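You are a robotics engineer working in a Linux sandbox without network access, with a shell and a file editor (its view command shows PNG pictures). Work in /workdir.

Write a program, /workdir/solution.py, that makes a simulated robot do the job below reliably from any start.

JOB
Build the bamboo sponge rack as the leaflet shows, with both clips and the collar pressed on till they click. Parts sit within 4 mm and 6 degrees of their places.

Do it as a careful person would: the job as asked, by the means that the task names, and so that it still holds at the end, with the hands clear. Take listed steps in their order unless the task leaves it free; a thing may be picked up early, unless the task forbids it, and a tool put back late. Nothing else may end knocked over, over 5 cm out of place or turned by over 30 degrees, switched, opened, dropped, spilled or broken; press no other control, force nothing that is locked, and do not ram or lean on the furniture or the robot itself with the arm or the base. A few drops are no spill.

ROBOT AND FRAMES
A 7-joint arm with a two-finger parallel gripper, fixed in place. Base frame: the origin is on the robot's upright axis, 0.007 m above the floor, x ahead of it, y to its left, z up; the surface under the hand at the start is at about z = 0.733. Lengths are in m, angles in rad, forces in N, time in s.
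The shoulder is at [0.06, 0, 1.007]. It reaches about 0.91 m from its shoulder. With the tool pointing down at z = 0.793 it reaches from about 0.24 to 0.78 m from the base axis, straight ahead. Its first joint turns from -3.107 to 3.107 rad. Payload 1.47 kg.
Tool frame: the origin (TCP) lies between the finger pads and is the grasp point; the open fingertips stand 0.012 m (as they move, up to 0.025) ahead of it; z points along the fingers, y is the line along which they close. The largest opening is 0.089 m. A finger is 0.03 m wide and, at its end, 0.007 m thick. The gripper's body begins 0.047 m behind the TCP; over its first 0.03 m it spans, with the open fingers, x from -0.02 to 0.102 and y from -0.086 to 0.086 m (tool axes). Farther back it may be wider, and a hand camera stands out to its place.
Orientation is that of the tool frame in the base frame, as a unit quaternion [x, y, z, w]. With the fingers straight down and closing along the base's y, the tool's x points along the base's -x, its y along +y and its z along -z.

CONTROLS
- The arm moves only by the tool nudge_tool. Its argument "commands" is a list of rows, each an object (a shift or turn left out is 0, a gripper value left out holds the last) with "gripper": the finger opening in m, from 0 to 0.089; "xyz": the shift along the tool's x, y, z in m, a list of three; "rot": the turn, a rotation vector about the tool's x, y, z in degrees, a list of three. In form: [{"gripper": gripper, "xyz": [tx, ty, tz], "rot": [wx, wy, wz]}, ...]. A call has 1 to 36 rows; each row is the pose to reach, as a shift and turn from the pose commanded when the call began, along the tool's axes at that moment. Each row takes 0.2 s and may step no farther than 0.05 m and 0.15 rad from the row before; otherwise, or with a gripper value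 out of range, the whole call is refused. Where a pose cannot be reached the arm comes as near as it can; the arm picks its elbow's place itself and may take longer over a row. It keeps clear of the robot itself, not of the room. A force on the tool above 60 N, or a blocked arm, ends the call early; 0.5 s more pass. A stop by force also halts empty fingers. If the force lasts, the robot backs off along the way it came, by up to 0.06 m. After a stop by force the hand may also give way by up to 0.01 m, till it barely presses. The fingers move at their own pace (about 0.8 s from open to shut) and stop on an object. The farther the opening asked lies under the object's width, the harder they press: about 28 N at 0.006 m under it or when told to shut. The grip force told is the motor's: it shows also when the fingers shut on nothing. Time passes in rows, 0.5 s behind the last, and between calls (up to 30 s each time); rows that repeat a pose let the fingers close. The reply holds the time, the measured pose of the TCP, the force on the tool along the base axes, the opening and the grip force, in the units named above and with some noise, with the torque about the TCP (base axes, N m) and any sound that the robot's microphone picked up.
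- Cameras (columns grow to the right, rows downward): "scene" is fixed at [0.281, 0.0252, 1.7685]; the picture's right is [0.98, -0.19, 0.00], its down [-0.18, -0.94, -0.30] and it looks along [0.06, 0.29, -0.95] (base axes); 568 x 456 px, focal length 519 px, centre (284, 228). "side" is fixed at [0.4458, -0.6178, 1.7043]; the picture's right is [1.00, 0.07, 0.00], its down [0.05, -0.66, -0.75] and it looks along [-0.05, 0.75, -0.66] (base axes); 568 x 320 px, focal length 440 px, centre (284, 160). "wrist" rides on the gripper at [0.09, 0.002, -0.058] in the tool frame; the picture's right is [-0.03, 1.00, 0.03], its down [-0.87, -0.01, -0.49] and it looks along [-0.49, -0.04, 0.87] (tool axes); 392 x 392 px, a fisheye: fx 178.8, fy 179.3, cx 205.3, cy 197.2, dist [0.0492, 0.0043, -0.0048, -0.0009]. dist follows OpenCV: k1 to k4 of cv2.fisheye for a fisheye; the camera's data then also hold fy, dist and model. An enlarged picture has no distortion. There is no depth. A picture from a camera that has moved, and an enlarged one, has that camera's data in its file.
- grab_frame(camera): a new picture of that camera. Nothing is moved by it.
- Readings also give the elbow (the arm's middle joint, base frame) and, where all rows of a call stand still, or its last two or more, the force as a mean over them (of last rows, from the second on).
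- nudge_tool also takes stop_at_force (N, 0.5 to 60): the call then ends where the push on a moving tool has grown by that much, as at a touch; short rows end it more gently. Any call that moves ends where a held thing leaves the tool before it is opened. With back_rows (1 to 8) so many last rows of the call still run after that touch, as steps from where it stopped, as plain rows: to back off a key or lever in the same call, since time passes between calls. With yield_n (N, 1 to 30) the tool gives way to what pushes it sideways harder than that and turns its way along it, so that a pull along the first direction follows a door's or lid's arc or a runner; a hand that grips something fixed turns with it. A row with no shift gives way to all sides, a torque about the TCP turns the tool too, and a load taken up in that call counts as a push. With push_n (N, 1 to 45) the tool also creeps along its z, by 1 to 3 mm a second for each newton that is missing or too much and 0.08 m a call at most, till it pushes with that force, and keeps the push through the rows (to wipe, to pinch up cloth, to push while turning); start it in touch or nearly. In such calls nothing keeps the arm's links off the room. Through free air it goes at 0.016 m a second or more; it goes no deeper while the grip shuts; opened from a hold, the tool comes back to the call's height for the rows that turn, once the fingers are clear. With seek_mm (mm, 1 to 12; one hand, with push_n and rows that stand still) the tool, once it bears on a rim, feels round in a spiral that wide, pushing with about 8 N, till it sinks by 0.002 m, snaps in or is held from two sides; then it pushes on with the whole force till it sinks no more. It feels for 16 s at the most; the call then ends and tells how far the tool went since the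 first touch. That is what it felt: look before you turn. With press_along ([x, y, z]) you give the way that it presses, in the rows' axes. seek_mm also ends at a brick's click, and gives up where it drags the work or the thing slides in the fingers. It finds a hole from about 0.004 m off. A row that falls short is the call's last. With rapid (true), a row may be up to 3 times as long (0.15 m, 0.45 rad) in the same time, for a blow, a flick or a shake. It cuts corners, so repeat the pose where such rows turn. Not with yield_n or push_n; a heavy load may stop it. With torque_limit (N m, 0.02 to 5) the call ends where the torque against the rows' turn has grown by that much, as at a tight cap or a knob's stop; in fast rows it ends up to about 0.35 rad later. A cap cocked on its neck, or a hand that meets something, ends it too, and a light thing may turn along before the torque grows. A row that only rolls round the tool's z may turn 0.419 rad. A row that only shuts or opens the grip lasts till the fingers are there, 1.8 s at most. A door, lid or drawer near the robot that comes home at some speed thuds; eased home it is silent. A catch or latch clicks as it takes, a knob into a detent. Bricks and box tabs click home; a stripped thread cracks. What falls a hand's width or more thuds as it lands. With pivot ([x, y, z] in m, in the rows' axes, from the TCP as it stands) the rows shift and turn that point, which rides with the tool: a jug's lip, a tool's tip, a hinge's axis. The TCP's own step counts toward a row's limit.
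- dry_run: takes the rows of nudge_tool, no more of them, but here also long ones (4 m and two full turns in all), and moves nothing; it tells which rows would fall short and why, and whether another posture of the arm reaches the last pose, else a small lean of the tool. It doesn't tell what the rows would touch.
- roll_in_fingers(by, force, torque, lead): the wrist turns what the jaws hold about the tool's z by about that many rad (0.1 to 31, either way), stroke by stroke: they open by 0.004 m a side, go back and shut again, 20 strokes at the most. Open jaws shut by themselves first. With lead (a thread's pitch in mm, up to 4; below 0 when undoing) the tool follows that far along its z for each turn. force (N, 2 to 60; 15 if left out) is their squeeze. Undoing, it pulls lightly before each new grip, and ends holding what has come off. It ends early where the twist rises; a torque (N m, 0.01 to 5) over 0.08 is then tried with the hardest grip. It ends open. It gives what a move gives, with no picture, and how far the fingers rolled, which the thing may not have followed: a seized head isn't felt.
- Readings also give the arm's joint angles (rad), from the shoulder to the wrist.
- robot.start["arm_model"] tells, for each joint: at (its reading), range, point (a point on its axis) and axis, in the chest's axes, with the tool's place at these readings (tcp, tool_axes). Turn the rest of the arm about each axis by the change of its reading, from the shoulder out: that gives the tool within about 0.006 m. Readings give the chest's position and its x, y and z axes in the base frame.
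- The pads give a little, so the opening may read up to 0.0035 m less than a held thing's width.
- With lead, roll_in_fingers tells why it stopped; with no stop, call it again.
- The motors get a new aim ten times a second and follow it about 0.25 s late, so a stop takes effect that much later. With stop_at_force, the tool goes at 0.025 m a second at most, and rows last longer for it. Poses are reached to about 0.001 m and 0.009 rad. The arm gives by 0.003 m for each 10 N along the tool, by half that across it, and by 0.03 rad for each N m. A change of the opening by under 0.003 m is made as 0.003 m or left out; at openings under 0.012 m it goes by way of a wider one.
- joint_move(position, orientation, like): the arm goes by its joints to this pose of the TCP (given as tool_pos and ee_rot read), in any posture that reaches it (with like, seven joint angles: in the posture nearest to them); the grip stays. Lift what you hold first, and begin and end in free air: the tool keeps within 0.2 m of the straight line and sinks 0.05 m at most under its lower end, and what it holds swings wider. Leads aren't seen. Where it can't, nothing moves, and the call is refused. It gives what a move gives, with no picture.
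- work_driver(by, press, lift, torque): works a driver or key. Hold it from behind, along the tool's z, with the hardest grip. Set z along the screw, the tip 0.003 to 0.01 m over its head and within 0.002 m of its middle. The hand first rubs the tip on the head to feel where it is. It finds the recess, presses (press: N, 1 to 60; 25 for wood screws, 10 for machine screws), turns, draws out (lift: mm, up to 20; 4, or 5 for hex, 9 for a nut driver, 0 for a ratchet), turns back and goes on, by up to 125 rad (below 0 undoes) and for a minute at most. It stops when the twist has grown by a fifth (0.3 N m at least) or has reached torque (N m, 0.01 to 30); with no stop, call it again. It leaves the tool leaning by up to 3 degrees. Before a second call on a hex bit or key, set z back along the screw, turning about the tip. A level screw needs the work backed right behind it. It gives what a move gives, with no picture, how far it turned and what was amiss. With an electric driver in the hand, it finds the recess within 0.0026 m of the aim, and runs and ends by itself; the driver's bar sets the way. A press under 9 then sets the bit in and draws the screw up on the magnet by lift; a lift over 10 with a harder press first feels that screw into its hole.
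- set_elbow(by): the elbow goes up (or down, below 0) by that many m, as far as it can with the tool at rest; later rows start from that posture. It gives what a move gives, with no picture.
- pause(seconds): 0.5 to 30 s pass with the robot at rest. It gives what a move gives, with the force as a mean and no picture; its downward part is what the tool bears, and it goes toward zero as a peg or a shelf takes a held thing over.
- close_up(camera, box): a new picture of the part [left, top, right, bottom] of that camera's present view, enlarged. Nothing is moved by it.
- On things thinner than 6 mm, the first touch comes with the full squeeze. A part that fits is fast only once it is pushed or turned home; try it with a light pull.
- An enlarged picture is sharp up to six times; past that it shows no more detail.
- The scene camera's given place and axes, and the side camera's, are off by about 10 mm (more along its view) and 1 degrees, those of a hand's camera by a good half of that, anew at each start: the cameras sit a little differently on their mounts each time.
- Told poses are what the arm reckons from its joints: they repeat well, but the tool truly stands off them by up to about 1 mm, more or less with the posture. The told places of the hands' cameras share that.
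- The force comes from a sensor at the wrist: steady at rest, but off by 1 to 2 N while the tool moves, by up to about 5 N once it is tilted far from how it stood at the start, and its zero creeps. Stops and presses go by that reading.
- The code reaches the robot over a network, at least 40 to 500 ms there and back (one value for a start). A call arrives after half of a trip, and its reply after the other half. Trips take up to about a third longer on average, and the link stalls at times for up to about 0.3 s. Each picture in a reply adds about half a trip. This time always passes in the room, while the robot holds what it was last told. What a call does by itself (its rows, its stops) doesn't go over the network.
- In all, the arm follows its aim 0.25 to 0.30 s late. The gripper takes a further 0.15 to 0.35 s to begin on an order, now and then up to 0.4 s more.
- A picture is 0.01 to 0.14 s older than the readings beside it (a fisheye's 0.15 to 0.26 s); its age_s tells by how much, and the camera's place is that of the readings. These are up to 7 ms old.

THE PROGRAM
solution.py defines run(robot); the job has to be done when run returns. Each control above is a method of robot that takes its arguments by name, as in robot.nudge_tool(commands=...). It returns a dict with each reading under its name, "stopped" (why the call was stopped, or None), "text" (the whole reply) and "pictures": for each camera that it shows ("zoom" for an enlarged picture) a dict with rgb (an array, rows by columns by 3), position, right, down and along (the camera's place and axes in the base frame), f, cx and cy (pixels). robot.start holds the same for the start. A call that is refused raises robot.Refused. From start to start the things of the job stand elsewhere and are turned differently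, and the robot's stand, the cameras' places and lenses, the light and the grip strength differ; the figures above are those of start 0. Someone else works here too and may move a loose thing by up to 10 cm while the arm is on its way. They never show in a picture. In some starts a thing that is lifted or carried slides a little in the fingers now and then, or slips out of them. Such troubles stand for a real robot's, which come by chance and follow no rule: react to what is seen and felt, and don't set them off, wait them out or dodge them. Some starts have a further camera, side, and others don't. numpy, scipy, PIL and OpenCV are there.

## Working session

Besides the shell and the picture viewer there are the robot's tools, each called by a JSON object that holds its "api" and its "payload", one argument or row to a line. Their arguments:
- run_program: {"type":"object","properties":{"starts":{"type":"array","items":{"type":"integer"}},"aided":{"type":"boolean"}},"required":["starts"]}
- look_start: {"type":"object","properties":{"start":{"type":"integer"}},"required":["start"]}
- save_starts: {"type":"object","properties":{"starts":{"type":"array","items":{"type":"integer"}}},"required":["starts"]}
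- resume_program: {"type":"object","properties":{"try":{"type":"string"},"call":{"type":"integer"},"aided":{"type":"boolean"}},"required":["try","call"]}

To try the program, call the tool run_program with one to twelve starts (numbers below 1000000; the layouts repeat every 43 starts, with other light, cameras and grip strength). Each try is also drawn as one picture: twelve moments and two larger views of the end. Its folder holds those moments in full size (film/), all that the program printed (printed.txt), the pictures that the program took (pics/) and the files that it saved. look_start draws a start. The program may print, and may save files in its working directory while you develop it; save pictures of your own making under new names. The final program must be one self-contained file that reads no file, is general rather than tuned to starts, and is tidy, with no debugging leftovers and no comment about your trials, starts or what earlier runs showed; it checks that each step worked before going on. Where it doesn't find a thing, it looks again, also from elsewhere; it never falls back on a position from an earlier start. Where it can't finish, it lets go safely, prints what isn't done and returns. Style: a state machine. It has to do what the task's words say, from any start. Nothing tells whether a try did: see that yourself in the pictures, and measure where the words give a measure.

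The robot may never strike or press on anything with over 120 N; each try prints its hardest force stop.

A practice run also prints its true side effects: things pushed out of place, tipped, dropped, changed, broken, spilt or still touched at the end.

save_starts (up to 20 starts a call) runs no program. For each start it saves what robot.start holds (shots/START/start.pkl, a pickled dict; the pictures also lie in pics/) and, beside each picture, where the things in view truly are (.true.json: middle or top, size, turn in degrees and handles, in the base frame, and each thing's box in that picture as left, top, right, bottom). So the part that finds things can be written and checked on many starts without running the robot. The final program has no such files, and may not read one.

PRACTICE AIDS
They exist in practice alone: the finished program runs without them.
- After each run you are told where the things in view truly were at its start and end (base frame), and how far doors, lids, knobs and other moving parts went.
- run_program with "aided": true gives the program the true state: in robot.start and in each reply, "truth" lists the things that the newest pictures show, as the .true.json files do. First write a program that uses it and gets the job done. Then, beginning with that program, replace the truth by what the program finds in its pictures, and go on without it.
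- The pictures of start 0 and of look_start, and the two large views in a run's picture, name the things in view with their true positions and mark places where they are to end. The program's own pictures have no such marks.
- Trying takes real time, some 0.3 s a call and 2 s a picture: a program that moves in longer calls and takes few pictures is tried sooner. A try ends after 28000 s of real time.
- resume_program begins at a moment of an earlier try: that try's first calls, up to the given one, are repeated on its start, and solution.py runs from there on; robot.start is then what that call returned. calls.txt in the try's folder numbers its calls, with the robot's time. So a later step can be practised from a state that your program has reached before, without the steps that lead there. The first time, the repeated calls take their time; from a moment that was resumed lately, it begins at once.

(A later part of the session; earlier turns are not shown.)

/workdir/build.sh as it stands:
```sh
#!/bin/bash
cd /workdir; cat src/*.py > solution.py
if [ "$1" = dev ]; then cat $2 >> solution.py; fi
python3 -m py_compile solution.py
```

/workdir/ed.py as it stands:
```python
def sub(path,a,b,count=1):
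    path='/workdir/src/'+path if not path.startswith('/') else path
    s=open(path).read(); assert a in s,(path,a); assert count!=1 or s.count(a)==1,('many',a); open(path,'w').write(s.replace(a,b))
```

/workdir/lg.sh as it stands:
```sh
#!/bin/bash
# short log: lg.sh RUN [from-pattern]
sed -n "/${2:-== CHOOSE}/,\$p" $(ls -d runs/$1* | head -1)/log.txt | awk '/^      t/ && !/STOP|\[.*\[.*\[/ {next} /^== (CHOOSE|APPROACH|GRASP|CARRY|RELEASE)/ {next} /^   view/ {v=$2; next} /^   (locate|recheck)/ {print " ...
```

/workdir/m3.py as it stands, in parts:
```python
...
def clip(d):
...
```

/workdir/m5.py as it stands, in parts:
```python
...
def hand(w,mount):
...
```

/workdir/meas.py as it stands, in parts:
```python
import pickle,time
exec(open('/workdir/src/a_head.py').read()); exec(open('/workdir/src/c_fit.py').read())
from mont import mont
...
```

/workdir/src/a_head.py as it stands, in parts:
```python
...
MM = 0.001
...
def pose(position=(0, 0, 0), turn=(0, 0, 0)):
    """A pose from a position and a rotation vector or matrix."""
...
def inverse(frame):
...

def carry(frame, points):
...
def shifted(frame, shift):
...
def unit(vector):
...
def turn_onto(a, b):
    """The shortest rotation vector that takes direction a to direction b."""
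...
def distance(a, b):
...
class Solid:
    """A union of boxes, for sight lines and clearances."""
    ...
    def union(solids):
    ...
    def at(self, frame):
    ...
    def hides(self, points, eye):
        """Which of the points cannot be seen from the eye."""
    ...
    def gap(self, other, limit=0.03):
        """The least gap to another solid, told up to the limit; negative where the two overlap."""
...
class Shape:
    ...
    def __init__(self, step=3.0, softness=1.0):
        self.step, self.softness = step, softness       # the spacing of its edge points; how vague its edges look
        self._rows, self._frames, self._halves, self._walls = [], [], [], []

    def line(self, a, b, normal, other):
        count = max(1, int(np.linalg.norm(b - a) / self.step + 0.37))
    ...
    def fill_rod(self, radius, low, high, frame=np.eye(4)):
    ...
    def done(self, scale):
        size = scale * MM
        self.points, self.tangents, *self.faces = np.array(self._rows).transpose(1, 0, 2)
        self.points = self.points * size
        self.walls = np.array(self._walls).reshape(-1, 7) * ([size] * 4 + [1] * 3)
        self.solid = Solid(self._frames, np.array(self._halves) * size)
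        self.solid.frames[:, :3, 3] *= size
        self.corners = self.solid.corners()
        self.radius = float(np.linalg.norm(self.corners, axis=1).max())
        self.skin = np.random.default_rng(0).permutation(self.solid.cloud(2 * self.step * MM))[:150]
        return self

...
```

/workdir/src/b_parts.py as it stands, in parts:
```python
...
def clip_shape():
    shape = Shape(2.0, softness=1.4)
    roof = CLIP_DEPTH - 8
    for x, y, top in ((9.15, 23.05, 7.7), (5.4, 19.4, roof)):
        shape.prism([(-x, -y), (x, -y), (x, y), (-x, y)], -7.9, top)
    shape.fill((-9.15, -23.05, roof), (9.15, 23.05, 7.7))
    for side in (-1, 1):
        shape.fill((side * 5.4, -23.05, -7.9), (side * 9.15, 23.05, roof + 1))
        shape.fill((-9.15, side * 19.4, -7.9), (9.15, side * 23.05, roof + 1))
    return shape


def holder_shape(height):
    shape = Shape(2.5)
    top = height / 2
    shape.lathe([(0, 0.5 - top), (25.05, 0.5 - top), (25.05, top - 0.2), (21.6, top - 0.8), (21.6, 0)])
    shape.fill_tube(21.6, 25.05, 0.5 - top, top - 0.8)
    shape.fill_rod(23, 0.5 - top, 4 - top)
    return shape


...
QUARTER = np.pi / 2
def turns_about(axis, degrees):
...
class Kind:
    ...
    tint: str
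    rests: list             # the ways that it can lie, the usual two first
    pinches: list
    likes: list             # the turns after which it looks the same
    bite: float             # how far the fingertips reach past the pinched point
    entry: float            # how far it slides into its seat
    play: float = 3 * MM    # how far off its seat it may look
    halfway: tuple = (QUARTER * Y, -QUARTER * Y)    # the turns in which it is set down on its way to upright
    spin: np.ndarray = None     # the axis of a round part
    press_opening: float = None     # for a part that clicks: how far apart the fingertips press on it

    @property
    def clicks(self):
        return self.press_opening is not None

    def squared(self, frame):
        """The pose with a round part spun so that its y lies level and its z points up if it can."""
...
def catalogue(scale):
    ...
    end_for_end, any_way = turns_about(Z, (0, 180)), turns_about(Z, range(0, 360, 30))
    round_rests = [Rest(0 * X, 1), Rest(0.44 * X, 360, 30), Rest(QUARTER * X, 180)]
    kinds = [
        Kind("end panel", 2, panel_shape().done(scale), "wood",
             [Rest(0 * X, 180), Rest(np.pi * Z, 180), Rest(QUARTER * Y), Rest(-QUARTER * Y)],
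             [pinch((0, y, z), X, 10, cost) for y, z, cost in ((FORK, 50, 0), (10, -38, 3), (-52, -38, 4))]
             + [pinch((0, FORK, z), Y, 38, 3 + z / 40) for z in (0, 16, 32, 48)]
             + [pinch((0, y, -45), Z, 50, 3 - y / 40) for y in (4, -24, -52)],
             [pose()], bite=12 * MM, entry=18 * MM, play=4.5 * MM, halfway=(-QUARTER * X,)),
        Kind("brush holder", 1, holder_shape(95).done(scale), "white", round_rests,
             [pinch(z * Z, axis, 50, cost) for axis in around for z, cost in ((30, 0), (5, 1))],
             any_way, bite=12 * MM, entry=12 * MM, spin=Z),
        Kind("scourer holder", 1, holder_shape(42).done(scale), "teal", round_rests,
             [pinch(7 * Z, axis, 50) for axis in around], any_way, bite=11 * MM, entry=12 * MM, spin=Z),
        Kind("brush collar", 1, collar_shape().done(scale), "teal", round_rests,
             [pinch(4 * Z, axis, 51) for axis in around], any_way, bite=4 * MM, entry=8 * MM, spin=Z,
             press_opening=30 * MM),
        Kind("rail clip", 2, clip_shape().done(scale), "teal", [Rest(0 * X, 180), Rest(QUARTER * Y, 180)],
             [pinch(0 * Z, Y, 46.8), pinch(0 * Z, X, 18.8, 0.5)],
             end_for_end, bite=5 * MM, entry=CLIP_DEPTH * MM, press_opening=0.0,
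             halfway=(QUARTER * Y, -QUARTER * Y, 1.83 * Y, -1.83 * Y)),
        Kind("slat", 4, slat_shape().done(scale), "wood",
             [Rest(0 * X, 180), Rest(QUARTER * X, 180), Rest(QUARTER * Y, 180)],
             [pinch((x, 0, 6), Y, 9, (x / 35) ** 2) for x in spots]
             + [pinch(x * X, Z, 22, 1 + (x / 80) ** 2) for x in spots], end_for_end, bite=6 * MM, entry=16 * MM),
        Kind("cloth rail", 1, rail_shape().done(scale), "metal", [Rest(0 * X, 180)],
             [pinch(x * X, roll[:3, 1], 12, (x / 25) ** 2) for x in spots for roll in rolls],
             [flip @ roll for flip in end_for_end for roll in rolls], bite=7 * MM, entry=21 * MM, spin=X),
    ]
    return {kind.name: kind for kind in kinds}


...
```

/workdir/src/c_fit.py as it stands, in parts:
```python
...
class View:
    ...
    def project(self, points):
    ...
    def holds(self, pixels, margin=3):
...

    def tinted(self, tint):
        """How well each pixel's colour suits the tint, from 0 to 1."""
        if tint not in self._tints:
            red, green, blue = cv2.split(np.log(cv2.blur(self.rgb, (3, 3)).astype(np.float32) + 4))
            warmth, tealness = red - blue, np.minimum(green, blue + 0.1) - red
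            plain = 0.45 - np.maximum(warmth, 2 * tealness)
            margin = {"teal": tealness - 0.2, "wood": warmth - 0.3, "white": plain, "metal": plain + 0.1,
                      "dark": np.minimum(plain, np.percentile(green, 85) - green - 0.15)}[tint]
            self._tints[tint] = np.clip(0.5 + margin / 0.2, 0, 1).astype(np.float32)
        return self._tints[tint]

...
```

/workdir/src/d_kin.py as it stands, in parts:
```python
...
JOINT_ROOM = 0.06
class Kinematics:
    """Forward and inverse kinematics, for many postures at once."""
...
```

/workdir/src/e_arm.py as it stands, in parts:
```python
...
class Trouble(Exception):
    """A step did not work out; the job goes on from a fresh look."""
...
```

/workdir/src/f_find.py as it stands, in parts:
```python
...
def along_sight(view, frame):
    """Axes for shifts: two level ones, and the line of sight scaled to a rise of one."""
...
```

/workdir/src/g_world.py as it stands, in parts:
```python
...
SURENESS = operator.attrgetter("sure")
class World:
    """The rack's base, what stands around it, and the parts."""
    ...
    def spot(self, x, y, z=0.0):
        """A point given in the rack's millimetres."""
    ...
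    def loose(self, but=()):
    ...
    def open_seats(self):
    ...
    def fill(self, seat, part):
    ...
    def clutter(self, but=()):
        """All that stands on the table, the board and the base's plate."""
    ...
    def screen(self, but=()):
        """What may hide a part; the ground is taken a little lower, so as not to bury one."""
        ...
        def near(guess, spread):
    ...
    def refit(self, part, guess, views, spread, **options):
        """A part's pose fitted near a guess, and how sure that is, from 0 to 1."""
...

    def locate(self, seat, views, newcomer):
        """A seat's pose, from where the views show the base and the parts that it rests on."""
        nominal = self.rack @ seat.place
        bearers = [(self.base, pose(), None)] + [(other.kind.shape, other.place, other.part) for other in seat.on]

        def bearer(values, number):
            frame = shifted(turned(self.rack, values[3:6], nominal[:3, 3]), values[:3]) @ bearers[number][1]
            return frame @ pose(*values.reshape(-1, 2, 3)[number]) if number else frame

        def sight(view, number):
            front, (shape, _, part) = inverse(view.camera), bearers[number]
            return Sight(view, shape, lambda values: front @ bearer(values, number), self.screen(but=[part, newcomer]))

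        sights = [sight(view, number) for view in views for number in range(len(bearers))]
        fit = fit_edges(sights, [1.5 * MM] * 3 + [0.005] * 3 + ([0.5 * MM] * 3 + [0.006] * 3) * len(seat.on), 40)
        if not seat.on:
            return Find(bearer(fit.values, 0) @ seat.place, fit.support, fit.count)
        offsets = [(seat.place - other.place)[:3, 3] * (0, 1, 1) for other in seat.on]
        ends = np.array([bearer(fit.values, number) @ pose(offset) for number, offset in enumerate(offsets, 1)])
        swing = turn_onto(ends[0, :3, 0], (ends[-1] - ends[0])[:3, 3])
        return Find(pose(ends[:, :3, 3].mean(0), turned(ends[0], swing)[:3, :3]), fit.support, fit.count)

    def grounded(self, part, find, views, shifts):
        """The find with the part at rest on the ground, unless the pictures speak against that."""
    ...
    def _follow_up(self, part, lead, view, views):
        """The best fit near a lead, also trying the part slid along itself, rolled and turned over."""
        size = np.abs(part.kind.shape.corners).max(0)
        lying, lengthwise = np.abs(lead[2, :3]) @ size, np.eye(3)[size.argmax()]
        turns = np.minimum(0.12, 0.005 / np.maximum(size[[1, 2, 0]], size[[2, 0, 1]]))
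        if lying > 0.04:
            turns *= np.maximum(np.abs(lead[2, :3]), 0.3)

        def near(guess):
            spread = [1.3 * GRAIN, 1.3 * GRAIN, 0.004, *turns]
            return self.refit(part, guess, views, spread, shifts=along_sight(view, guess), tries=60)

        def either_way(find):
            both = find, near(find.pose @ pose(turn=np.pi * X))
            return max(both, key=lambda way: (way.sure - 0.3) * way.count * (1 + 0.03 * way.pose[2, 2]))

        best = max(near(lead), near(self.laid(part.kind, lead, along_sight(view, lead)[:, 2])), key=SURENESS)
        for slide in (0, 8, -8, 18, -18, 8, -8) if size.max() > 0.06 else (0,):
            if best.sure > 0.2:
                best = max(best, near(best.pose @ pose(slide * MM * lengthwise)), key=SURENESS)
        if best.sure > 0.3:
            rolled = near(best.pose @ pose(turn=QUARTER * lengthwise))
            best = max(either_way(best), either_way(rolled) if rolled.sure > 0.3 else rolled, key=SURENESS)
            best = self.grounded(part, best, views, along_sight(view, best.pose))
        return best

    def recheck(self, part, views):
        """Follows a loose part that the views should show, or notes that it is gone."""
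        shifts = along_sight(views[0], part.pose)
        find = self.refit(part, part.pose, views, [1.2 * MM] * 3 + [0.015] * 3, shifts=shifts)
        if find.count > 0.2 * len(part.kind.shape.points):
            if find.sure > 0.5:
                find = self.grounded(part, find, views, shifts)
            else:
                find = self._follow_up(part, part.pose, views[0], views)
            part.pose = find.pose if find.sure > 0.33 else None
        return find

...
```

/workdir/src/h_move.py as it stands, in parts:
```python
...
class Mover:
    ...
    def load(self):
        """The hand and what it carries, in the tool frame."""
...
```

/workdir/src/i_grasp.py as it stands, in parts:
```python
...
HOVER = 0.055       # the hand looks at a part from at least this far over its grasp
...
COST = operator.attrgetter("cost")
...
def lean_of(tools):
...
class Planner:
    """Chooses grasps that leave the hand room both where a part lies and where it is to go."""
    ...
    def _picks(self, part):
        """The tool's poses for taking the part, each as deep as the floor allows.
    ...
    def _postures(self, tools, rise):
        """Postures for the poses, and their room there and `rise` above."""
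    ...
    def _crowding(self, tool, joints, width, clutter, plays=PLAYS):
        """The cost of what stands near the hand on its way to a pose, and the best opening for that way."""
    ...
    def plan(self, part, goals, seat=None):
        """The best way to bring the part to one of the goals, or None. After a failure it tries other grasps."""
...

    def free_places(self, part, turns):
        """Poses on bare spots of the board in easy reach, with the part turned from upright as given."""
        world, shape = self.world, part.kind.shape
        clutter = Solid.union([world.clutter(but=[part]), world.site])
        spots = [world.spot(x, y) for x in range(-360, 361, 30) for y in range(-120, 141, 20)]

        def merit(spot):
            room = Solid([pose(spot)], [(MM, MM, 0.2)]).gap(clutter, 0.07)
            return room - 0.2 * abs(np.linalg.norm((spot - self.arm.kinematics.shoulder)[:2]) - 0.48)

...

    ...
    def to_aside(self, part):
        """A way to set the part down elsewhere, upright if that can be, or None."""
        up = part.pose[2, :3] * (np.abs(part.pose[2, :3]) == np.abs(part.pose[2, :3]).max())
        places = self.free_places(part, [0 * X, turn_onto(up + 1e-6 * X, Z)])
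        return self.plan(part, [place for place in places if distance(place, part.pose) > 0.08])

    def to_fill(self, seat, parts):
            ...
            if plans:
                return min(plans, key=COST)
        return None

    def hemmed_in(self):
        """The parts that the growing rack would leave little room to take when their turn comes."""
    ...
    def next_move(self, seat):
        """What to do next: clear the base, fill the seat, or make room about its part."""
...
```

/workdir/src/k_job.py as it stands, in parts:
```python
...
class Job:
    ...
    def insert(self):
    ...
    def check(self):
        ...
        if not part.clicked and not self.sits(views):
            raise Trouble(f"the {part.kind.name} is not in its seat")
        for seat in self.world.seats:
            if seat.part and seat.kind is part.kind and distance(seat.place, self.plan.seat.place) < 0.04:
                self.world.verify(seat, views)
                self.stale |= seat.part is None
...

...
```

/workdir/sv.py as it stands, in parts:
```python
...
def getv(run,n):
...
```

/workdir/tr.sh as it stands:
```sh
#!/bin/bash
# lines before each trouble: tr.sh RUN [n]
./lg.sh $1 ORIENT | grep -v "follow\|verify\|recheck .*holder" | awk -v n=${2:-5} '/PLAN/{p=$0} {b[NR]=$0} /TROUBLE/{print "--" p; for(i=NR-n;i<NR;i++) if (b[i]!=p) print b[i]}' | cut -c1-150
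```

```bash
cd /workdir
python3 - <<'E'
from ed import sub
sub('a_head.py','''        self._rows, self._frames, self._halves, self._walls = [], [], [], []
''','''        self._rows, self._frames, self._halves, self._walls = [], [], [], []
        self.mouth = np.zeros((2, 0, 3))        # points on the rim of an opening, and points just inside it
''')
sub('a_head.py','''        self.points = self.points * size
''','''        self.points, self.mouth = self.points * size, np.multiply(self.mouth, size)
''')
sub('b_parts.py','''        shape.fill((-9.15, side * 19.4, -7.9), (9.15, side * 23.05, roof + 1))
''','''        shape.fill((-9.15, side * 19.4, -7.9), (9.15, side * 23.05, roof + 1))
    shape.mouth = [[(side * x, y, -7.9) for side in (-1, 1) for y in range(-16, 17, 2)] for x in (7.3, 2.5)]
''')
sub('b_parts.py','''    shape.fill_rod(23, 0.5 - top, 4 - top)
''','''    shape.fill_rod(23, 0.5 - top, 4 - top)
    shape.mouth = [[carry(turn, (x, 0, top - 0.8)) for turn in turns_about(Z, range(0, 360, 10))] for x in (23.5, 17)]
''')
sub('b_parts.py','''    spin: np.ndarray = None ''','''    twins: tuple = (np.pi * X,)     # the turns after which it looks nearly the same
    spin: np.ndarray = None ''')
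sub('b_parts.py','''halfway=(-QUARTER * X,)),''','''halfway=(-QUARTER * X,), twins=()),''')
sub('b_parts.py','''1.83 * Y, -1.83 * Y)),''','''1.83 * Y, -1.83 * Y), twins=(QUARTER * Y, np.pi * Y, -QUARTER * Y)),''')
sub('b_parts.py','''entry=21 * MM, spin=X),''','''entry=21 * MM, twins=(), spin=X),''')
sub('g_world.py','''    def locate(self, seat''','''    def hollowness(self, part, frame, views):
        """How dark the views are where the part would have its opening: from -1 to 1, and 0 if none shows that."""
        shape, votes = part.kind.shape, []
        rim, inside = carry(frame, shape.mouth)
        for view in views if len(rim) else ():
            shown = view.holds(view.project(rim)) & (unit(view.eye - rim) @ unit(rim.mean(0) - frame[:3, 3]) > 0.25)
            shown &= ~Solid.union([self.screen(but=[part]), view.blind]).hides((rim + inside) / 2, view.eye)
            if shown.mean() > 0.5:
                contrast = view.tones(rim[shown]) - view.tones(inside[shown])
                votes.append(np.clip((np.percentile(contrast, 75) - 0.6) / 0.25, -1, 1))
        return np.mean(votes) if votes else 0.0

    def way_up(self, part, find, views):
        """Of the attitudes that look nearly alike, the one that the views bear out; in doubt, upright or unchanged."""
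        def merit(way):
            edges = max(way.sure - 0.25, 0.01) * way.count * (1 + 0.06 * way.pose[2, 2] + 0.04 * (way is ways[0]))
            return edges * 2.5 ** self.hollowness(part, way.pose, views)

        ways = [self.refit(part, find.pose @ pose(turn=turn), views, [MM] * 3 + [0.02] * 3)
                for turn in (0 * X, *part.kind.twins)]
        self.dbg = [(round(w.sure,2), w.count, round(self.hollowness(part, w.pose, views),1), round(merit(w))) for w in ways]
        return max(ways, key=merit)

    def locate(self, seat''')
sub('c_fit.py','''    def tinted(self, tint):''','''    def tones(self, points):
        """The logarithm of the brightness at which some points show."""
        colours = cv2.remap(self.rgb, np.float32(self.project(points))[None], None, cv2.INTER_LINEAR)[0]
        return np.log(colours.sum(1) + 10.0)

    def tinted(self, tint):''')
E
./build.sh; grep -n "^def carry" -A4 src/a_head.py
cat > /tmp/wy.py <<'E'
import sys; sys.path.insert(0,'/workdir')
from sv import *
import re,glob
np.set_printoptions(precision=1,suppress=True,linewidth=200,legacy='1.25')
tot=0
for run in sorted(glob.glob('runs/02[0-3]*'))+sorted(glob.glob('runs/019*')):
    r=run[5:]; L=open(run+'/log.txt').read()
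    for blk in L.split('== ')[1:]:
        if not blk.startswith('APPROACH'): continue
        ns=re.findall(r'view (\d+) wrist',blk)
        if not ns: continue
        v,s,w=getv(r,int(ns[-1])); p=w.parts[s['plan'][1]]
        if not p.kind.twins or p.pose is None: continue
        f=w.refit(p,p.pose,[v],[1.2*MM]*3+[.015]*3,shifts=along_sight(v,p.pose))
        if f.sure<.45: continue
        g=w.way_up(p,f,[v]); m=[d[3] for d in w.dbg]; tot+=1
        if max(m[1:])>.8*m[0] or (p.pose[2,2]<.7 and 'slat' not in p.kind.name): print(r,ns[-1],p.kind.name,p.pose[2,:3],w.dbg,'FLIP' if max(m[1:])>m[0] else '')
print(tot)
E
python3 /tmp/wy.py | sed 's/, /,/g'
```

```text
42:def carry(frame, points):
43-    return np.asarray(points) @ frame[:3, :3].T + frame[:3, 3]
44-
45-
46-def shifted(frame, shift):
023_start11 50 rail clip [-1. -0. -0.] [(0.79,103,0.0,57),(0.64,151,-1.0,22),(0.57,151,-1.0,19),(0.9,103,0.0,71)] FLIP
023_start11 67 rail clip [-1. -0.  0.] [(0.72,103,0.0,50),(0.65,151,-1.0,22),(0.56,151,-0.5,30),(0.9,103,0.0,71)] FLIP
023_start11 165 rail clip [-1. -0.  0.] [(0.74,81,0.0,41),(0.57,112,-1.0,13),(0.67,62,0.0,26),(0.95,64,0.0,48)] FLIP
023_start11 201 rail clip [-1. -0.  0.] [(0.74,81,0.0,41),(0.56,112,-1.0,13),(0.67,62,0.0,26),(0.94,64,0.0,47)] FLIP
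023_start11 237 rail clip [-1. -0.  0.] [(0.74,81,0.0,41),(0.57,112,-1.0,13),(0.67,62,0.0,26),(0.95,64,0.0,47)] FLIP
023_start11 273 rail clip [-1. -0.  0.] [(0.74,81,0.0,41),(0.56,112,-1.0,13),(0.67,62,0.0,26),(0.95,64,0.0,47)] FLIP
023_start11 309 rail clip [-1. -0.  0.] [(0.73,81,0.0,41),(0.56,112,-1.0,13),(0.67,62,0.0,26),(0.94,64,0.0,47)] FLIP
023_start11 346 rail clip [-1. -0.  0.] [(0.74,81,0.0,42),(0.56,112,-1.0,13),(0.68,62,0.0,27),(0.94,64,0.0,47)] FLIP
023_start16 16 slat [ 0. -1.  0.] [(0.58,100,0.0,34),(0.78,108,0.0,57)] FLIP
023_start16 143 scourer holder [-0.  0. -1.] [(0.93,64,0.0,43),(0.91,116,1.0,202)] FLIP
023_start16 148 scourer holder [ 1. -0.  0.] [(0.67,135,0.0,59),(0.78,84,0.0,45)] 
023_start17 162 scourer holder [-0.  0. -1.] [(0.94,64,0.0,43),(0.93,116,1.0,208)] FLIP
023_start17 177 brush holder [-0.  0. -1.] [(0.76,64,0.0,32),(0.79,116,1.0,166)] FLIP
023_start17 181 brush holder [-1.  0. -0.] [(0.71,182,0.0,86),(0.74,130,0.0,64)] 
023_start19 26 rail clip [-0.  0.  1.] [(0.85,103,0.0,68),(0.78,103,0.0,55),(0.64,151,-1.0,22),(0.62,151,-0.9,23)] 
023_start2 166 rail clip [-0.  0.  1.] [(0.84,103,0.0,67),(0.58,151,0.5,80),(0.61,151,-1.0,20),(0.83,103,0.0,59)] FLIP
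019_start16 19 rail clip [ 0.  0. -1.] [(0.57,137,-1.0,17),(0.54,88,0.0,25),(0.83,89,0.0,55),(0.56,109,0.0,34)] FLIP
164
```

```bash
cd /workdir && python3 - <<'E'
from ed import sub
sub('g_world.py','''            edges = max(way.sure - 0.25, 0.01) * way.count * (1 + 0.06 * way.pose[2, 2] + 0.04 * (way is ways[0]))
            return edges * 2.5 ** self.hollowness(part, way.pose, views)
''','''            edges = max(way.sure - 0.5 * max(map(SURENESS, ways)), 0.01) * way.count
            odds = 1 + 0.08 * way.pose[2, 2] + 0.06 * (way is ways[0])
            return edges * odds * 2.5 ** self.hollowness(part, way.pose, views)
''')
sub('g_world.py','np.percentile(contrast, 75)','np.median(contrast)')
E
./build.sh; sed -i "s/if max(m\[1:\])>.8\*m\[0\] or/if ('holder' in p.kind.name and w.dbg[0][2]<.9) or max(m[1:])>.8*m[0] or/" /tmp/wy.py; python3 /tmp/wy.py | sed 's/, /,/g' | grep -v "start11 [23]"; python3 sv.py 023_start16 520 16 148 && cp /tmp/m.png /tmp/m1.png; ./tr.sh 023_start16 6 | head -40
```

```text
023_start11 50 rail clip [-1. -0. -0.] [(0.79,103,0.0,37),(0.64,151,-1.0,11),(0.57,151,-1.0,7),(0.9,103,0.0,50)] FLIP
023_start11 67 rail clip [-1. -0.  0.] [(0.72,103,0.0,29),(0.65,151,-1.0,11),(0.56,151,-1.0,7),(0.9,103,0.0,50)] FLIP
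023_start11 165 rail clip [-1. -0.  0.] [(0.74,81,0.0,22),(0.57,112,-1.0,4),(0.67,62,0.0,12),(0.95,64,0.0,33)] FLIP
023_start16 16 slat [ 0. -1.  0.] [(0.58,100,0.0,20),(0.78,108,0.0,42)] FLIP
023_start16 143 scourer holder [-0.  0. -1.] [(0.93,64,0.0,29),(0.91,116,1.0,139)] FLIP
023_start16 148 scourer holder [ 1. -0.  0.] [(0.67,135,0.0,40),(0.78,84,0.0,33)] 
023_start17 162 scourer holder [-0.  0. -1.] [(0.94,64,0.0,29),(0.93,116,1.0,143)] FLIP
023_start17 177 brush holder [-0.  0. -1.] [(0.76,64,0.0,23),(0.79,116,1.0,124)] FLIP
023_start17 181 brush holder [-1.  0. -0.] [(0.71,182,0.0,65),(0.74,130,0.0,48)] 
023_start2 166 rail clip [-0.  0.  1.] [(0.84,103,0.0,49),(0.58,151,-1.0,10),(0.61,151,-1.0,10),(0.83,103,0.0,42)] 
019_start16 19 rail clip [ 0.  0. -1.] [(0.57,137,-1.0,9),(0.54,88,0.0,11),(0.83,89,0.0,40),(0.56,109,0.0,16)] FLIP
019_start18 100 brush holder [-0.  0.  1.] [(0.59,217,0.0,69),(0.62,163,0.0,46)] 
164
-- PLAN slat seat None cost 6.8 from [-406.5 47.6 -6.7] to [-227.1 -113.6 97.4] w 21 open 37 lean [45. 45.1] tcp [-13.4 -25.3 -0.]
v54 locate sure 0.64 n 1193 off [-0.3 0.4 -0.][0. 0. -0.] part-seat [-0. 0.3 0.2][-0.2 0.1 -0.2]
 sits True
 board [0.53, 0.55, 0.23, 0.3, 0.2, 0.39, 0.27] 
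v57 recheck slat sure 0.75 n 181 moved [0. 0.3 -0.8][-0.2 0.1 0.1]
 t 420.7 at [-404. 35.7 23.7] F [0.3 0.3 1.5] w 36.4 STOP stopped in row 18: touch 
-- PLAN slat seat 5 cost 14.6 from [-226.9 -114. 98.] to [-40.4 -62.5 55.8] w 9 open 25 lean [30. 60.1] tcp [-110.7 0. 15.]
 hold sure [0.77] n 114 change [-0.1 0. -0.][-0. -0. 0.]
 t 639.3 at [-233.6 -92. 114.3] F [0.3 0.3 0.3] w 20.9 STOP stopped in row 11: touch 
 board [0.56, 0.56, 0.23, 0.26, 0.41, 0.22, 0.26] 
v85 recheck slat sure 0.80 n 164 moved [0.2 -1. -0.6][-0.1 0. -0.1]
 t 673.5 at [-241.7 -117.6 325.4] F [-0.1 0.5 0.5] w 0.0 STOP the held thing left the tool ['stopped: the held thing left the tool; the commanded pose
```

View /tmp/m1.png

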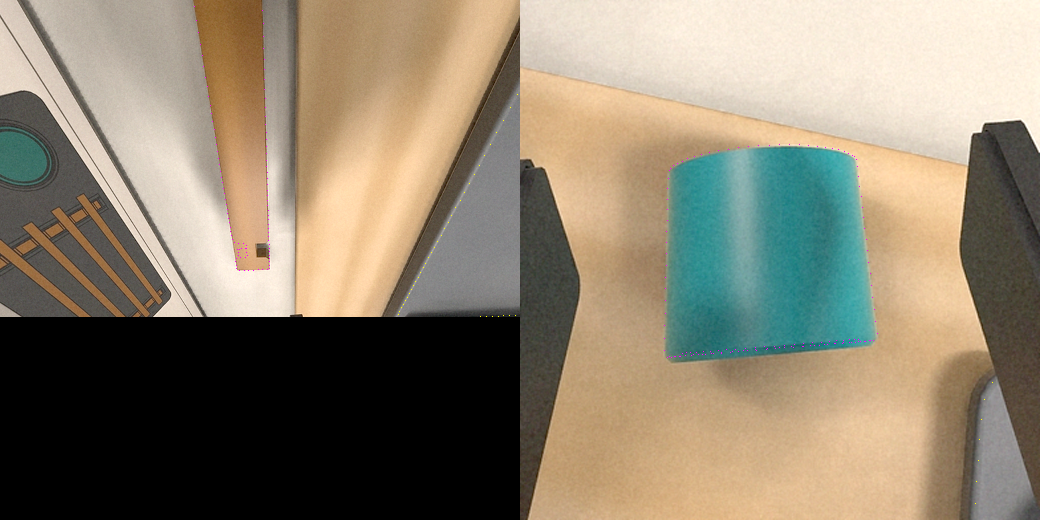

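```bash
cd /workdir && python3 - <<'E'
from ed import sub
sub('g_world.py','''        self.dbg = [(round(w.sure,2), w.count, round(self.hollowness(part, w.pose, views),1), round(merit(w))) for w in ways]
''','')
sub('g_world.py','1 + 0.08 * way.pose[2, 2] + 0.06 * (way is ways[0])','1 + 0.15 * way.pose[2, 2] + 0.25 * (way is ways[0])')
sub('g_world.py','''        def either_way(find):
            both = find, near(find.pose @ pose(turn=np.pi * X))
            return max(both, key=lambda way: (way.sure - 0.3) * way.count * (1 + 0.03 * way.pose[2, 2]))

''','')
sub('g_world.py','''            best = max(either_way(best), either_way(rolled) if rolled.sure > 0.3 else rolled, key=SURENESS)
''','''            best = max((self.way_up(part, find, views) for find in (best, rolled) if find.sure > 0.3), key=SURENESS)
''')
sub('g_world.py','''                find = self.grounded(part, find, views, shifts)
''','''                find = self.grounded(part, self.way_up(part, find, views), views, shifts)
''')
sub('k_job.py','''            raise Trouble(f"the {part.kind.name} is not in its seat")
''','''            raise Trouble(f"the {part.kind.name} is not in its seat")
        if self.world.hollowness(part, part.pose, views) < -0.5:
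            raise Trouble(f"the {part.kind.name} is upside down")
''')
E
./build.sh; for r in 13 19; do ./lg.sh 023_start$r CHOOSE 150 | grep "PLAN\|DROPPED\|follow end\|TROUBLE\|^ panel" | cut -c1-140 | head -16; done; python3 sv.py 023_start13 780 38; cp /tmp/m.png /tmp/m1.png; ls runs/023_start13/v* | tail -1;  ls runs/023_start19/v* | tail -1; grep -n "view.*scene (1" runs/023_start1[39]/log.txt
```

```text
 PLAN end panel seat 0 cost 0.6 from [253.9 57.1 65.7] to [-119.3 0. 78.5] w 9 open 25 lean [0.1 0.] tcp [-0. 55. 59.6]
 DROPPED
 TROUBLE
 follow end panel sure 0.11 n 871 at [205.7 41. 66.7] up [-0. 0. 1.] real 182
 follow end panel sure 0.12 n 803 at [-205.6 -20.7 61.3] up [-0. -0. 1.] real 189
 follow end panel sure 0.09 n 1082 at [-166.6 -44.4 67.2] up [-0. -0. 1.] real 189
 follow end panel sure 0.13 n 929 at [-170.2 -11.6 59.8] up [-0. -0. 1.] real 189
 follow end panel sure 0.13 n 757 at [-216.3 -36.8 63.6] up [0. -0. 1.] real 190
 follow end panel sure 0.07 n 948 at [-205.9 -70.9 67.6] up [0.1 -0. 1.] real 190
 follow end panel sure 0.13 n 897 at [-180. -2.1 60.3] up [0. -0. 1.] real 191
 follow end panel sure 0.12 n 706 at [-215.5 41.6 60.7] up [-0. -0. 1.] real 191
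 follow end panel sure 0.16 n 651 at [-216.3 -20.4 60.6] up [0. -0. 1.] real 191
 follow end panel sure 0.11 n 774 at [-205.4 -32.7 61.3] up [-0. -0. 1.] real 191
 follow end panel sure 0.14 n 903 at [-179.4 -17.8 59.6] up [-0. -0. 1.] real 195
 follow end panel sure 0.11 n 957 at [-177.4 21.6 62.9] up [0. -0. 1.] real 195
 follow end panel sure 0.17 n 722 at [-216.7 -10.4 62.9] up [0. 0. 1.] real 195
 PLAN end panel seat 0 cost 0.6 from [261.3 54.9 68.2] to [-125.1 0. 82.3] w 10 open 26 lean [0.2 0.1] tcp [-0. 57.7 61.8]
 DROPPED
 TROUBLE
 follow end panel sure 0.47 n 1032 at [191.4 58.9 68.5] up [-0. 0. 1.] real 269
 follow end panel sure 0.18 n 498 at [-248.7 57.9 63.6] up [-0. -0. 1.] real 273
 follow end panel sure 0.19 n 566 at [-243.5 27.8 71.] up [-0. -0. 1.] real 273
 follow end panel sure 0.22 n 580 at [-244. 35. 79.7] up [-0.1 -0. 1.] real 274
 follow end panel sure 0.17 n 640 at [-226.2 32.4 69.3] up [-0. -0. 1.] real 274
 follow end panel sure 0.12 n 633 at [-224.9 57.3 55.1] up [-0. -0. 1.] real 274
 follow end panel sure 0.15 n 711 at [-224.2 19.3 67.2] up [-0. 0. 1.] real 274
 follow end panel sure 0.19 n 516 at [-248. 55.2 62.8] up [-0. 0. 1.] real 276
 follow end panel sure 0.20 n 570 at [-243.6 26.5 72.8] up [-0. -0. 1.] real 277
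 follow end panel sure 0.20 n 530 at [-243.6 0.7 72.5] up [-0. 0. 1.] real 277
 follow end panel sure 0.15 n 729 at [-224. -45.1 67.5] up [0. -0. 1.] real 277
 follow end panel sure 0.17 n 731 at [-225. -19.5 54.7] up [-0. -0. 1.] real 277
 follow end panel sure 0.14 n 722 at [-224.2 -73.1 67.4] up [0. -0. 1.] real 277
runs/023_start13/v036.pkl
runs/023_start19/v053.pkl
runs/023_start19/log.txt:26:   view 10 scene (1278, 1136)
runs/023_start19/log.txt:173:   view 19 scene (1278, 1136)
runs/023_start19/log.txt:360:   view 45 scene (1278, 1136)
runs/023_start19/log.txt:421:   view 50 scene (1278, 1136)Traceback (most recent call last):
  File "/workdir/sv.py", line 13, in <module>
    v,s,w=getv(sys.argv[1],n)
          ~~~~^^^^^^^^^^^^^^^
  File "/workdir/sv.py", line 9, in getv
    v,s=pickle.load(open(f'{d}/v{n:03d}.pkl','rb')); return unpack(v)[0],s,world_of(s)
                    ~~~~^^^^^^^^^^^^^^^^^^^^^^^^^^
FileNotFoundError: [Errno 2] No such file or directory: '/workdir/runs/023_start13/v038.pkl'
```

```bash
cd /workdir && grep -c "way_up" solution.py; for r in 13 19; do ./lg.sh 023_start$r CHOOSE 150 | grep "PLAN\|DROPPED\|TROUBLE\|^ panel\|follow end panel sure 0.[5-9]" | cut -c1-130 | head -16; done; grep "view.*scene" runs/023_start13/log.txt | tail -3; python3 sv.py 023_start13 780 33; cp /tmp/m.png /tmp/m1.png;  python3 sv.py 023_start19 780 50; python3 -c "
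import cv2,numpy as np
a,b=[cv2.imread(f) for f in ('/tmp/m1.png','/tmp/m.png')]
h=max(a.shape[0],b.shape[0]); cv2.imwrite('/tmp/m.png',np.hstack([np.pad(x[:,:780],((0,h-x.shape[0]),(0,0),(0,0))) for x in (a,b)]))"
```

```text
3
 PLAN end panel seat 0 cost 0.6 from [253.9 57.1 65.7] to [-119.3 0. 78.5] w 9 open 25 lean [0.1 0.] tcp [-0. 55. 59.6]
 DROPPED
 TROUBLE
 follow end panel sure 0.74 n 829 at [165.5 208.5 -3.] up [1. 0.1 -0.1] real 227
 follow end panel sure 0.59 n 933 at [256.1 33.7 35.4] up [0.9 -0. 0.4] real 251
 panel [165.5 208.5 -3.]T95; panel [256.1 33.7 35.4]T68; holder [355. 87.2 43.5]T0; holder [302.8 -9.8 19.4]T0; collar [335. -111.
 PLAN end panel seat 0 cost 7.9 from [256.1 33.7 35.4] to [-119.3 0. 78.5] w 36 open 52 lean [45. 23.1] tcp [15.1 55. 30.4]
 TROUBLE
 panel [165.5 208.5 -3.]T95; holder [354.9 87.1 43.6]T0; holder [302.6 -9.8 19.5]T0; collar [335. -111.4 8.2]T0; l clip [57.6 -115
 TROUBLE
 PLAN end panel seat 0 cost 0.6 from [261.3 54.9 68.2] to [-125.1 0. 82.3] w 10 open 26 lean [0.2 0.1] tcp [-0. 57.7 61.8]
 DROPPED
 TROUBLE
 follow end panel sure 0.73 n 136 at [-174.9 -70.8 -4.9] up [-1. 0. 0.1] real 280
 follow end panel sure 0.51 n 197 at [106.9 -67.5 -5.] up [1. 0. -0.] real 290
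 follow end panel sure 0.65 n 728 at [231. 135.5 40.8] up [0.9 -0.5 -0.] real 300
 panel [191.4 58.9 68.5]T0; panel [231. 135.5 40.8]T90; holder [323.8 122.3 46.4]T0; holder [328.6 1.9 20.8]T180; collar [303.1 -6
 PLAN rail clip seat None cost 0.3 from [-17.4 126.2 7.7] to [-293.8 -117.5 7.7] w 46 open 62 lean [0. 0.] tcp [-0. -0. 18.2]
 PLAN end panel seat 0 cost 0.6 from [191.3 59.1 68.9] to [-125.1 0. 82.3] w 10 open 26 lean [0. 0.] tcp [0. 57.7 61.8]
 PLAN brush holder seat None cost 0.5 from [324.7 122.6 46.] to [-293.8 0. 46.] w 49 open 65 lean [15. 14.9] tcp [2.7 0.7 39.8]
 follow end panel sure 0.72 n 855 at [221.8 172.3 4.6] up [1. 0.1 -0.2] real 510
 panel [221.8 172.3 4.6]T104; holder [-294. 0.1 45.5]T0; holder [328.7 1.8 20.7]T180; collar [303.1 -70. 8.9]T0; l clip [200.7 -81
 TROUBLE
 panel [221.7 172.3 4.6]T104; holder [-294. 0. 45.7]T0; holder [328.6 1.8 20.7]T180; collar [303.1 -70. 8.8]T0; l clip [200.7 -81.
 TROUBLE
   view 27 scene (456, 568)
   view 32 scene (456, 568)
   view 33 scene (839, 1704)
```

View /tmp/m.png

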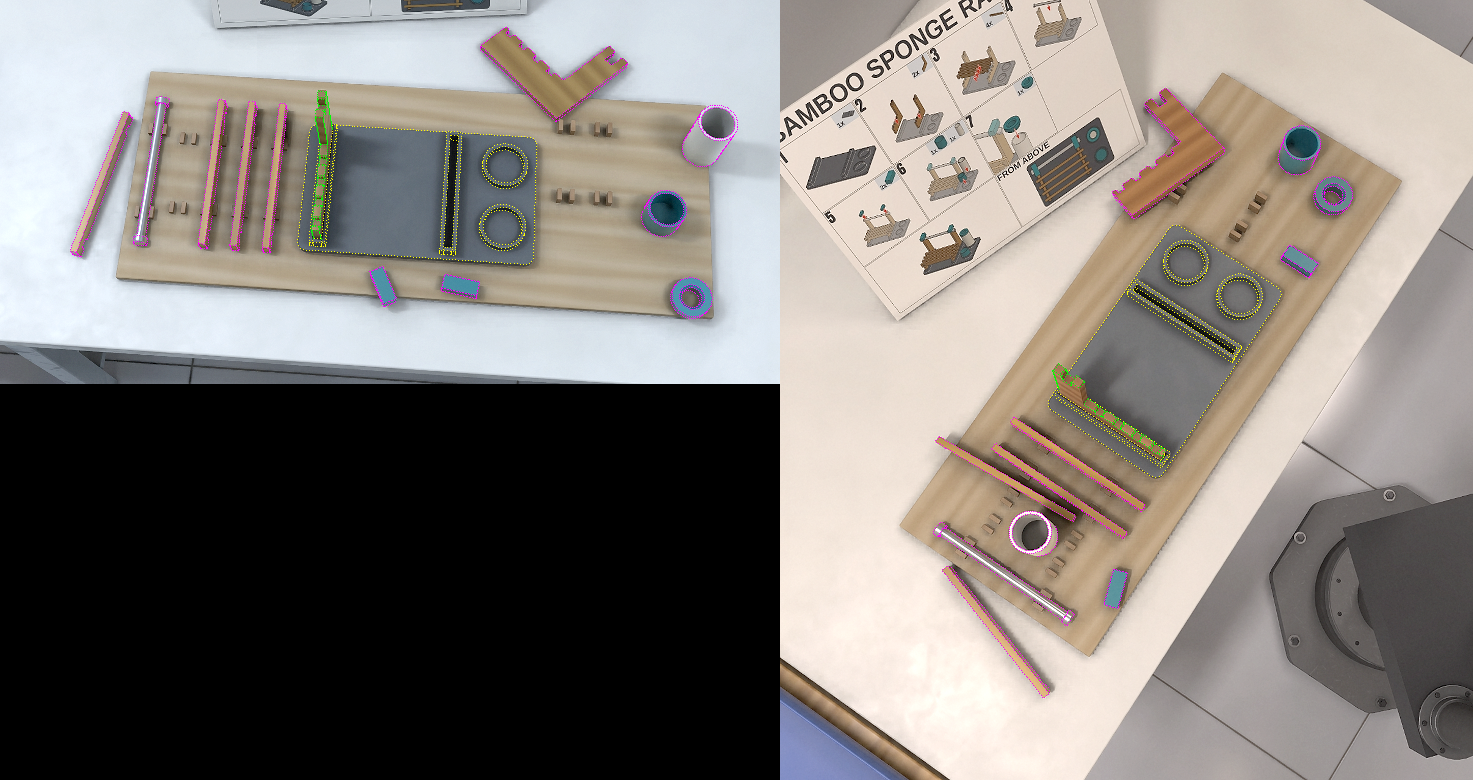

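```bash
cd /workdir && cat tq.py; cat > /tmp/far.py <<'E'
import sys; sys.path.insert(0,'/workdir')
from sv import *
import types,time
def setup(run,n):
    v,s,w=getv(run,n); st=pickle.load(open(f"/workdir/shots/{run.split('start')[1]}/start.pkl",'rb'))
    arm=types.SimpleNamespace(kinematics=Kinematics(st),mount=s['mount']); return w,Planner(arm,w)
for run,n in (('023_start13',36),('023_start19',53)):
    w,P=setup(run,n); part=[p for p in w.loose() if 'panel' in p.kind.name][0]
    picks=list(P._picks(part)); J,room=P._postures(np.array([p.tool for p in picks]),HOVER); cl=w.clutter(but=[part])
    ok=[(p,j) for p,j,r in zip(picks,J,room) if r>JOINT_ROOM]
    ok2=[(p,j) for p,j in ok if P.hand(p.width+4*MM).at(p.tool).gap(part.solid,.004)>.8*MM]
    ok3=[(p,j) for p,j in ok2 if np.isfinite(P._crowding(p.tool,j,p.width,cl)[0])]
    print(run,len(picks),len(ok),len(ok2),len(ok3),[(round(p.width*1e3),round(np.degrees(lean_of(p.tool))),round(p.cost,1)) for p,j in sorted(ok3,key=lambda x:x[0].cost)[:6]])
    print([len(P.free_places(part,t)) for t in ([0*X],part.kind.halfway,[QUARTER*Y])])
    t=time.time(); p=P.next_move(w.open_seats()[0]); print(p and (p.part.kind.name,p.cost,p.seat and 1,(inverse(w.rack)@p.goal)[:3,3],p.goal[2,:3]),time.time()-t)
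E
python3 /tmp/far.py
```

```text
"""offline planner test on fallen parts: tq.py [seat indices]"""
from tp import *
ATT={'up':0*X,'down':np.pi*X,'+X':QUARTER*X,'-X':-QUARTER*X,'+Y':QUARTER*Y,'-Y':-QUARTER*Y}
CASES={0:['+Y','-Y','-X'],1:['+Y','-Y'],3:['up','down','+X'],6:['up'],8:['up','down','+Y','+X'],9:['down','+X'],10:['down','+X'],11:['up','down','+X']}
def case(a):
    si,att=a; res=[]
    for k in range(int(os.environ.get('N',6))):
        rng=np.random.default_rng(k+100*si); s,W=true_world([1,4,6,7,9,12,0,3][k%8]); arm=Arm(FakeRobot(s)); P=Planner(arm,W)
        for seat in W.seats[:si]: W.fill(seat,[p for p in W.parts if p.kind is seat.kind and p not in [q.part for q in W.seats]][0])
        seat=W.seats[si]; part=[p for p in W.loose() if p.kind is seat.kind][0]; part.pose=None
        for p in W.loose():
            if p.kind is part.kind: p.pose=None
        while True:
            xy=rng.uniform((-200,-130),(200,130)); T=W.laid(part.kind,pose(W.spot(*xy,60),rng.uniform(0,6.3)*Z)@pose(turn=ATT[att]))
            for _ in range(20 if si<7 else 0):
                if part.kind.shape.solid.at(T).gap(W.clutter())<0: T=shifted(T,MM*Z)
            if part.kind.shape.solid.at(T).gap(W.clutter())>0: break
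        part.pose=T; o=''
        for _ in range(5):
            x=P.next_move(seat)
            if not x: break
            o+=f"{x.cost:.0f}{'' if x.part is part else 'o'},"; x.part.pose=x.goal
            if x.seat: break
        res.append(o[:-1] if x and x.seat else o+f'FAIL({xy[0]:.0f},{xy[1]:.0f})')
    return f'{seat.kind.name} {si} {att}: '+' | '.join(res)
if __name__=='__main__':
    from multiprocessing import Pool
    with Pool(2) as p:
        for o in p.imap(case,[(s,a) for s in (list(map(int,sys.argv[1:])) or CASES) for a in CASES[s]]): print(o,flush=True)
023_start13 812 265 118 77 [(36, 30, np.float64(5.0)), (36, 16, np.float64(5.1)), (36, 16, np.float64(5.1)), (47, 30, np.float64(5.4)), (36, 30, np.float64(5.5)), (36, 30, np.float64(5.6))]
[18, 28, 0]
None 2.542034149169922
023_start19 1073 236 94 69 [(37, 16, np.float64(4.2)), (37, 16, np.float64(4.2)), (37, 16, np.float64(4.5)), (37, 16, np.float64(4.5)), (37, 16, np.float64(4.9)), (37, 16, np.float64(4.9))]
[34, 38, 0]
None 2.9087533950805664
```

```bash
cd /workdir && python3 - <<'E'
from ed import sub
sub('i_grasp.py','''    def free_places(self, part, turns):
        """Poses on bare spots of the board in easy reach, with the part turned from upright as given."""''','''    def free_places(self, part, turns, height=0):
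        """Poses on or over bare spots of the board in easy reach, with the part turned from upright as given."""''')
sub('i_grasp.py','spots = [world.spot(x, y) for','spots = [world.spot(x, y, height) for')
sub('i_grasp.py','''        """A way to set the part down elsewhere, upright if that can be, or None."""''','''        """A way to set the part down elsewhere, upright if that can be and on the stands if it must, or None."""''')
sub('i_grasp.py','''        places = self.free_places(part, [0 * X, turn_onto(up + 1e-6 * X, Z)])
        return self.plan(part, [place for place in places if distance(place, part.pose) > 0.08])
''','''        for height in (0, 26):
            places = self.free_places(part, [0 * X, turn_onto(up + 1e-6 * X, Z)], height)
            if plan := self.plan(part, [place for place in places if distance(place, part.pose) > 0.08]):
                return plan
        return None
''')
sub('i_grasp.py','''                return min(plans, key=COST)
        return None

    def hemmed''','''                return min(plans, key=lambda plan: plan.cost + 10 * distance(plan.part.pose, plan.goal))
        return None

    def hemmed''')
E
./build.sh; cat >> /tmp/far.py <<'E'
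    for _ in range(5):
        if not p or p.seat: break
        p.part.pose=shifted(p.goal,-.01*Z) if (inverse(w.rack)@p.goal)[2,3]<.04 and abs(p.goal[2,0])>.9 else p.goal
        p=P.next_move(w.open_seats()[0]); print(p and (p.part.kind.name,p.cost,p.seat and 1,(inverse(w.rack)@p.goal)[:3,3],p.goal[2,:3]))
E
python3 /tmp/far.py | grep -v "^0\|^\["; ./tr.sh 023_start2 5 | grep -v "DROPPED\|board" | head -50
```

```text
('end panel', np.float64(5.889128769120136), None, array([ 0.25, -0.02,  0.03]), array([1., 0., 0.])) 2.97544527053833
('end panel', np.float64(8.048730193921822), 1, array([0.04, 0.  , 0.08]), array([0., 0., 1.]))
('end panel', np.float64(5.400933053527517), None, array([0.21, 0.06, 0.03]), array([1., 0., 0.])) 3.224714517593384
('end panel', np.float64(8.558822211916688), None, array([-0.03, -0.12,  0.08]), array([ 0., -1.,  0.]))
('end panel', np.float64(10.308867660731295), 1, array([0.04, 0.  , 0.08]), array([0., 0., 1.]))
-- PLAN end panel seat 0 cost 0.6 from [228.7 56. 65.5] to [-119. 0. 78.3] w 9 open 25 lean [0.1 0.] tcp [-0. 54.9 59.4]
v22 recheck end panel sure 0.51 n 780 moved [0.1 0.4 -0.6][0.3 0. 0.1]
v23 recheck end panel sure 0.72 n 262 moved [0.5 -0. 0.2][0.3 0.3 0.]
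 t 156.3 at [-37.3 62.6 284.5] F [0.4 0. 0.2] w 29.6 ['heard: thud']
-- PLAN end panel seat 0 cost 2.1 from [-22.6 56.8 88.] to [-119. 0. 78.3] w 9 open 25 lean [30.1 22.] tcp [-0. 50.1 58.5]
v31 recheck end panel sure 0.55 n 756 moved [0.2 0.1 -0.6][0.2 0.1 -0.]
v32 recheck end panel sure 0.83 n 179 moved [-0.5 0.3 0.5][-0.1 -0. -0.2]
== INSERT real 342 sim 241.1
-- PLAN end panel seat 1 cost 1.3 from [179.2 55.5 65.1] to [39.4 0. 78.3] w 9 open 25 lean [0.1 0.] tcp [0. 54.9 59.4]
 sits True
v57 recheck end panel sure 0.72 n 267 moved [0.5 0.1 0.6][0.3 0.1 0.]
-- PLAN cloth rail seat 6 cost 4.4 from [-339.8 65.1 6.] to [-39.8 54.9 128.6] w 11 open 27 lean [30. 31.4] tcp [9.1 0. 24.8]
v106 locate sure 0.54 n 831 off [-2.9 0.1 0.1][-0.4 0.3 0.] part-seat [-0.4 0.2 0.5][0.3 0.3 0.]
 sits True
v109 recheck cloth rail sure 0.88 n 149 moved [-2.7 -0.5 0.4][0.1 -0. -0.2]
-- PLAN cloth rail seat 6 cost 5.3 from [-339.7 65.1 5.9] to [-39.8 54.9 128.6] w 11 open 27 lean [30. 31.4] tcp [9.1 0. 24.9]
v114 recheck rail clip sure 0.73 n 243 moved [0. -0.1 0.][-0. -0. -0.1]
 holder [299.5 85.5 44.7]T0; holder [353.1 -13.6 20.2]T0; collar [212. -139.8 4.6]T25; l clip [130.7 -115.7 7.5]T0; l clip [251. -75.3 7.5]T0; h rail 
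v117 recheck cloth rail sure 0.87 n 149 moved [-3.2 -0.2 0.6][0.2 -0. -0.3]
-- PLAN cloth rail seat 6 cost 5.1 from [-339.9 65.1 5.8] to [-39.8 54.9 128.6] w 11 open 27 lean [15. 16.4] tcp [-42.4 0. 22.4]
 holder [299.6 85.6 44.5]T0; holder [353.2 -13.4 20.]T0; collar [211.5 -142.1 1.4]T27; l clip [129.2 -117.2 5.2]T0; l clip [251. -75.4 7.5]T0; h rail 
v125 recheck cloth rail sure 0.70 n 193 moved [-3. -0.6 -0.2][0.4 -0. -0.3]
 t 891.5 at [-343.8 23. 60.] F [0.8 0. 1.1] w 0.0 STOP stopped in row 8: the held thing left the tool 
-- PLAN cloth rail seat 6 cost 8.5 from [-342.7 62.3 5.7] to [-39.8 54.9 128.6] w 11 open 27 lean [30. 30.9] tcp [9.2 -0. 27.9]
v138 recheck cloth rail sure 0.67 n 189 moved [-5.2 -0.3 -0.8][0.3 -0. -1.3]
v141 recheck cloth rail sure 0.88 n 149 moved [-0.4 -0.2 0.8][-0.2 0. 0.]
```

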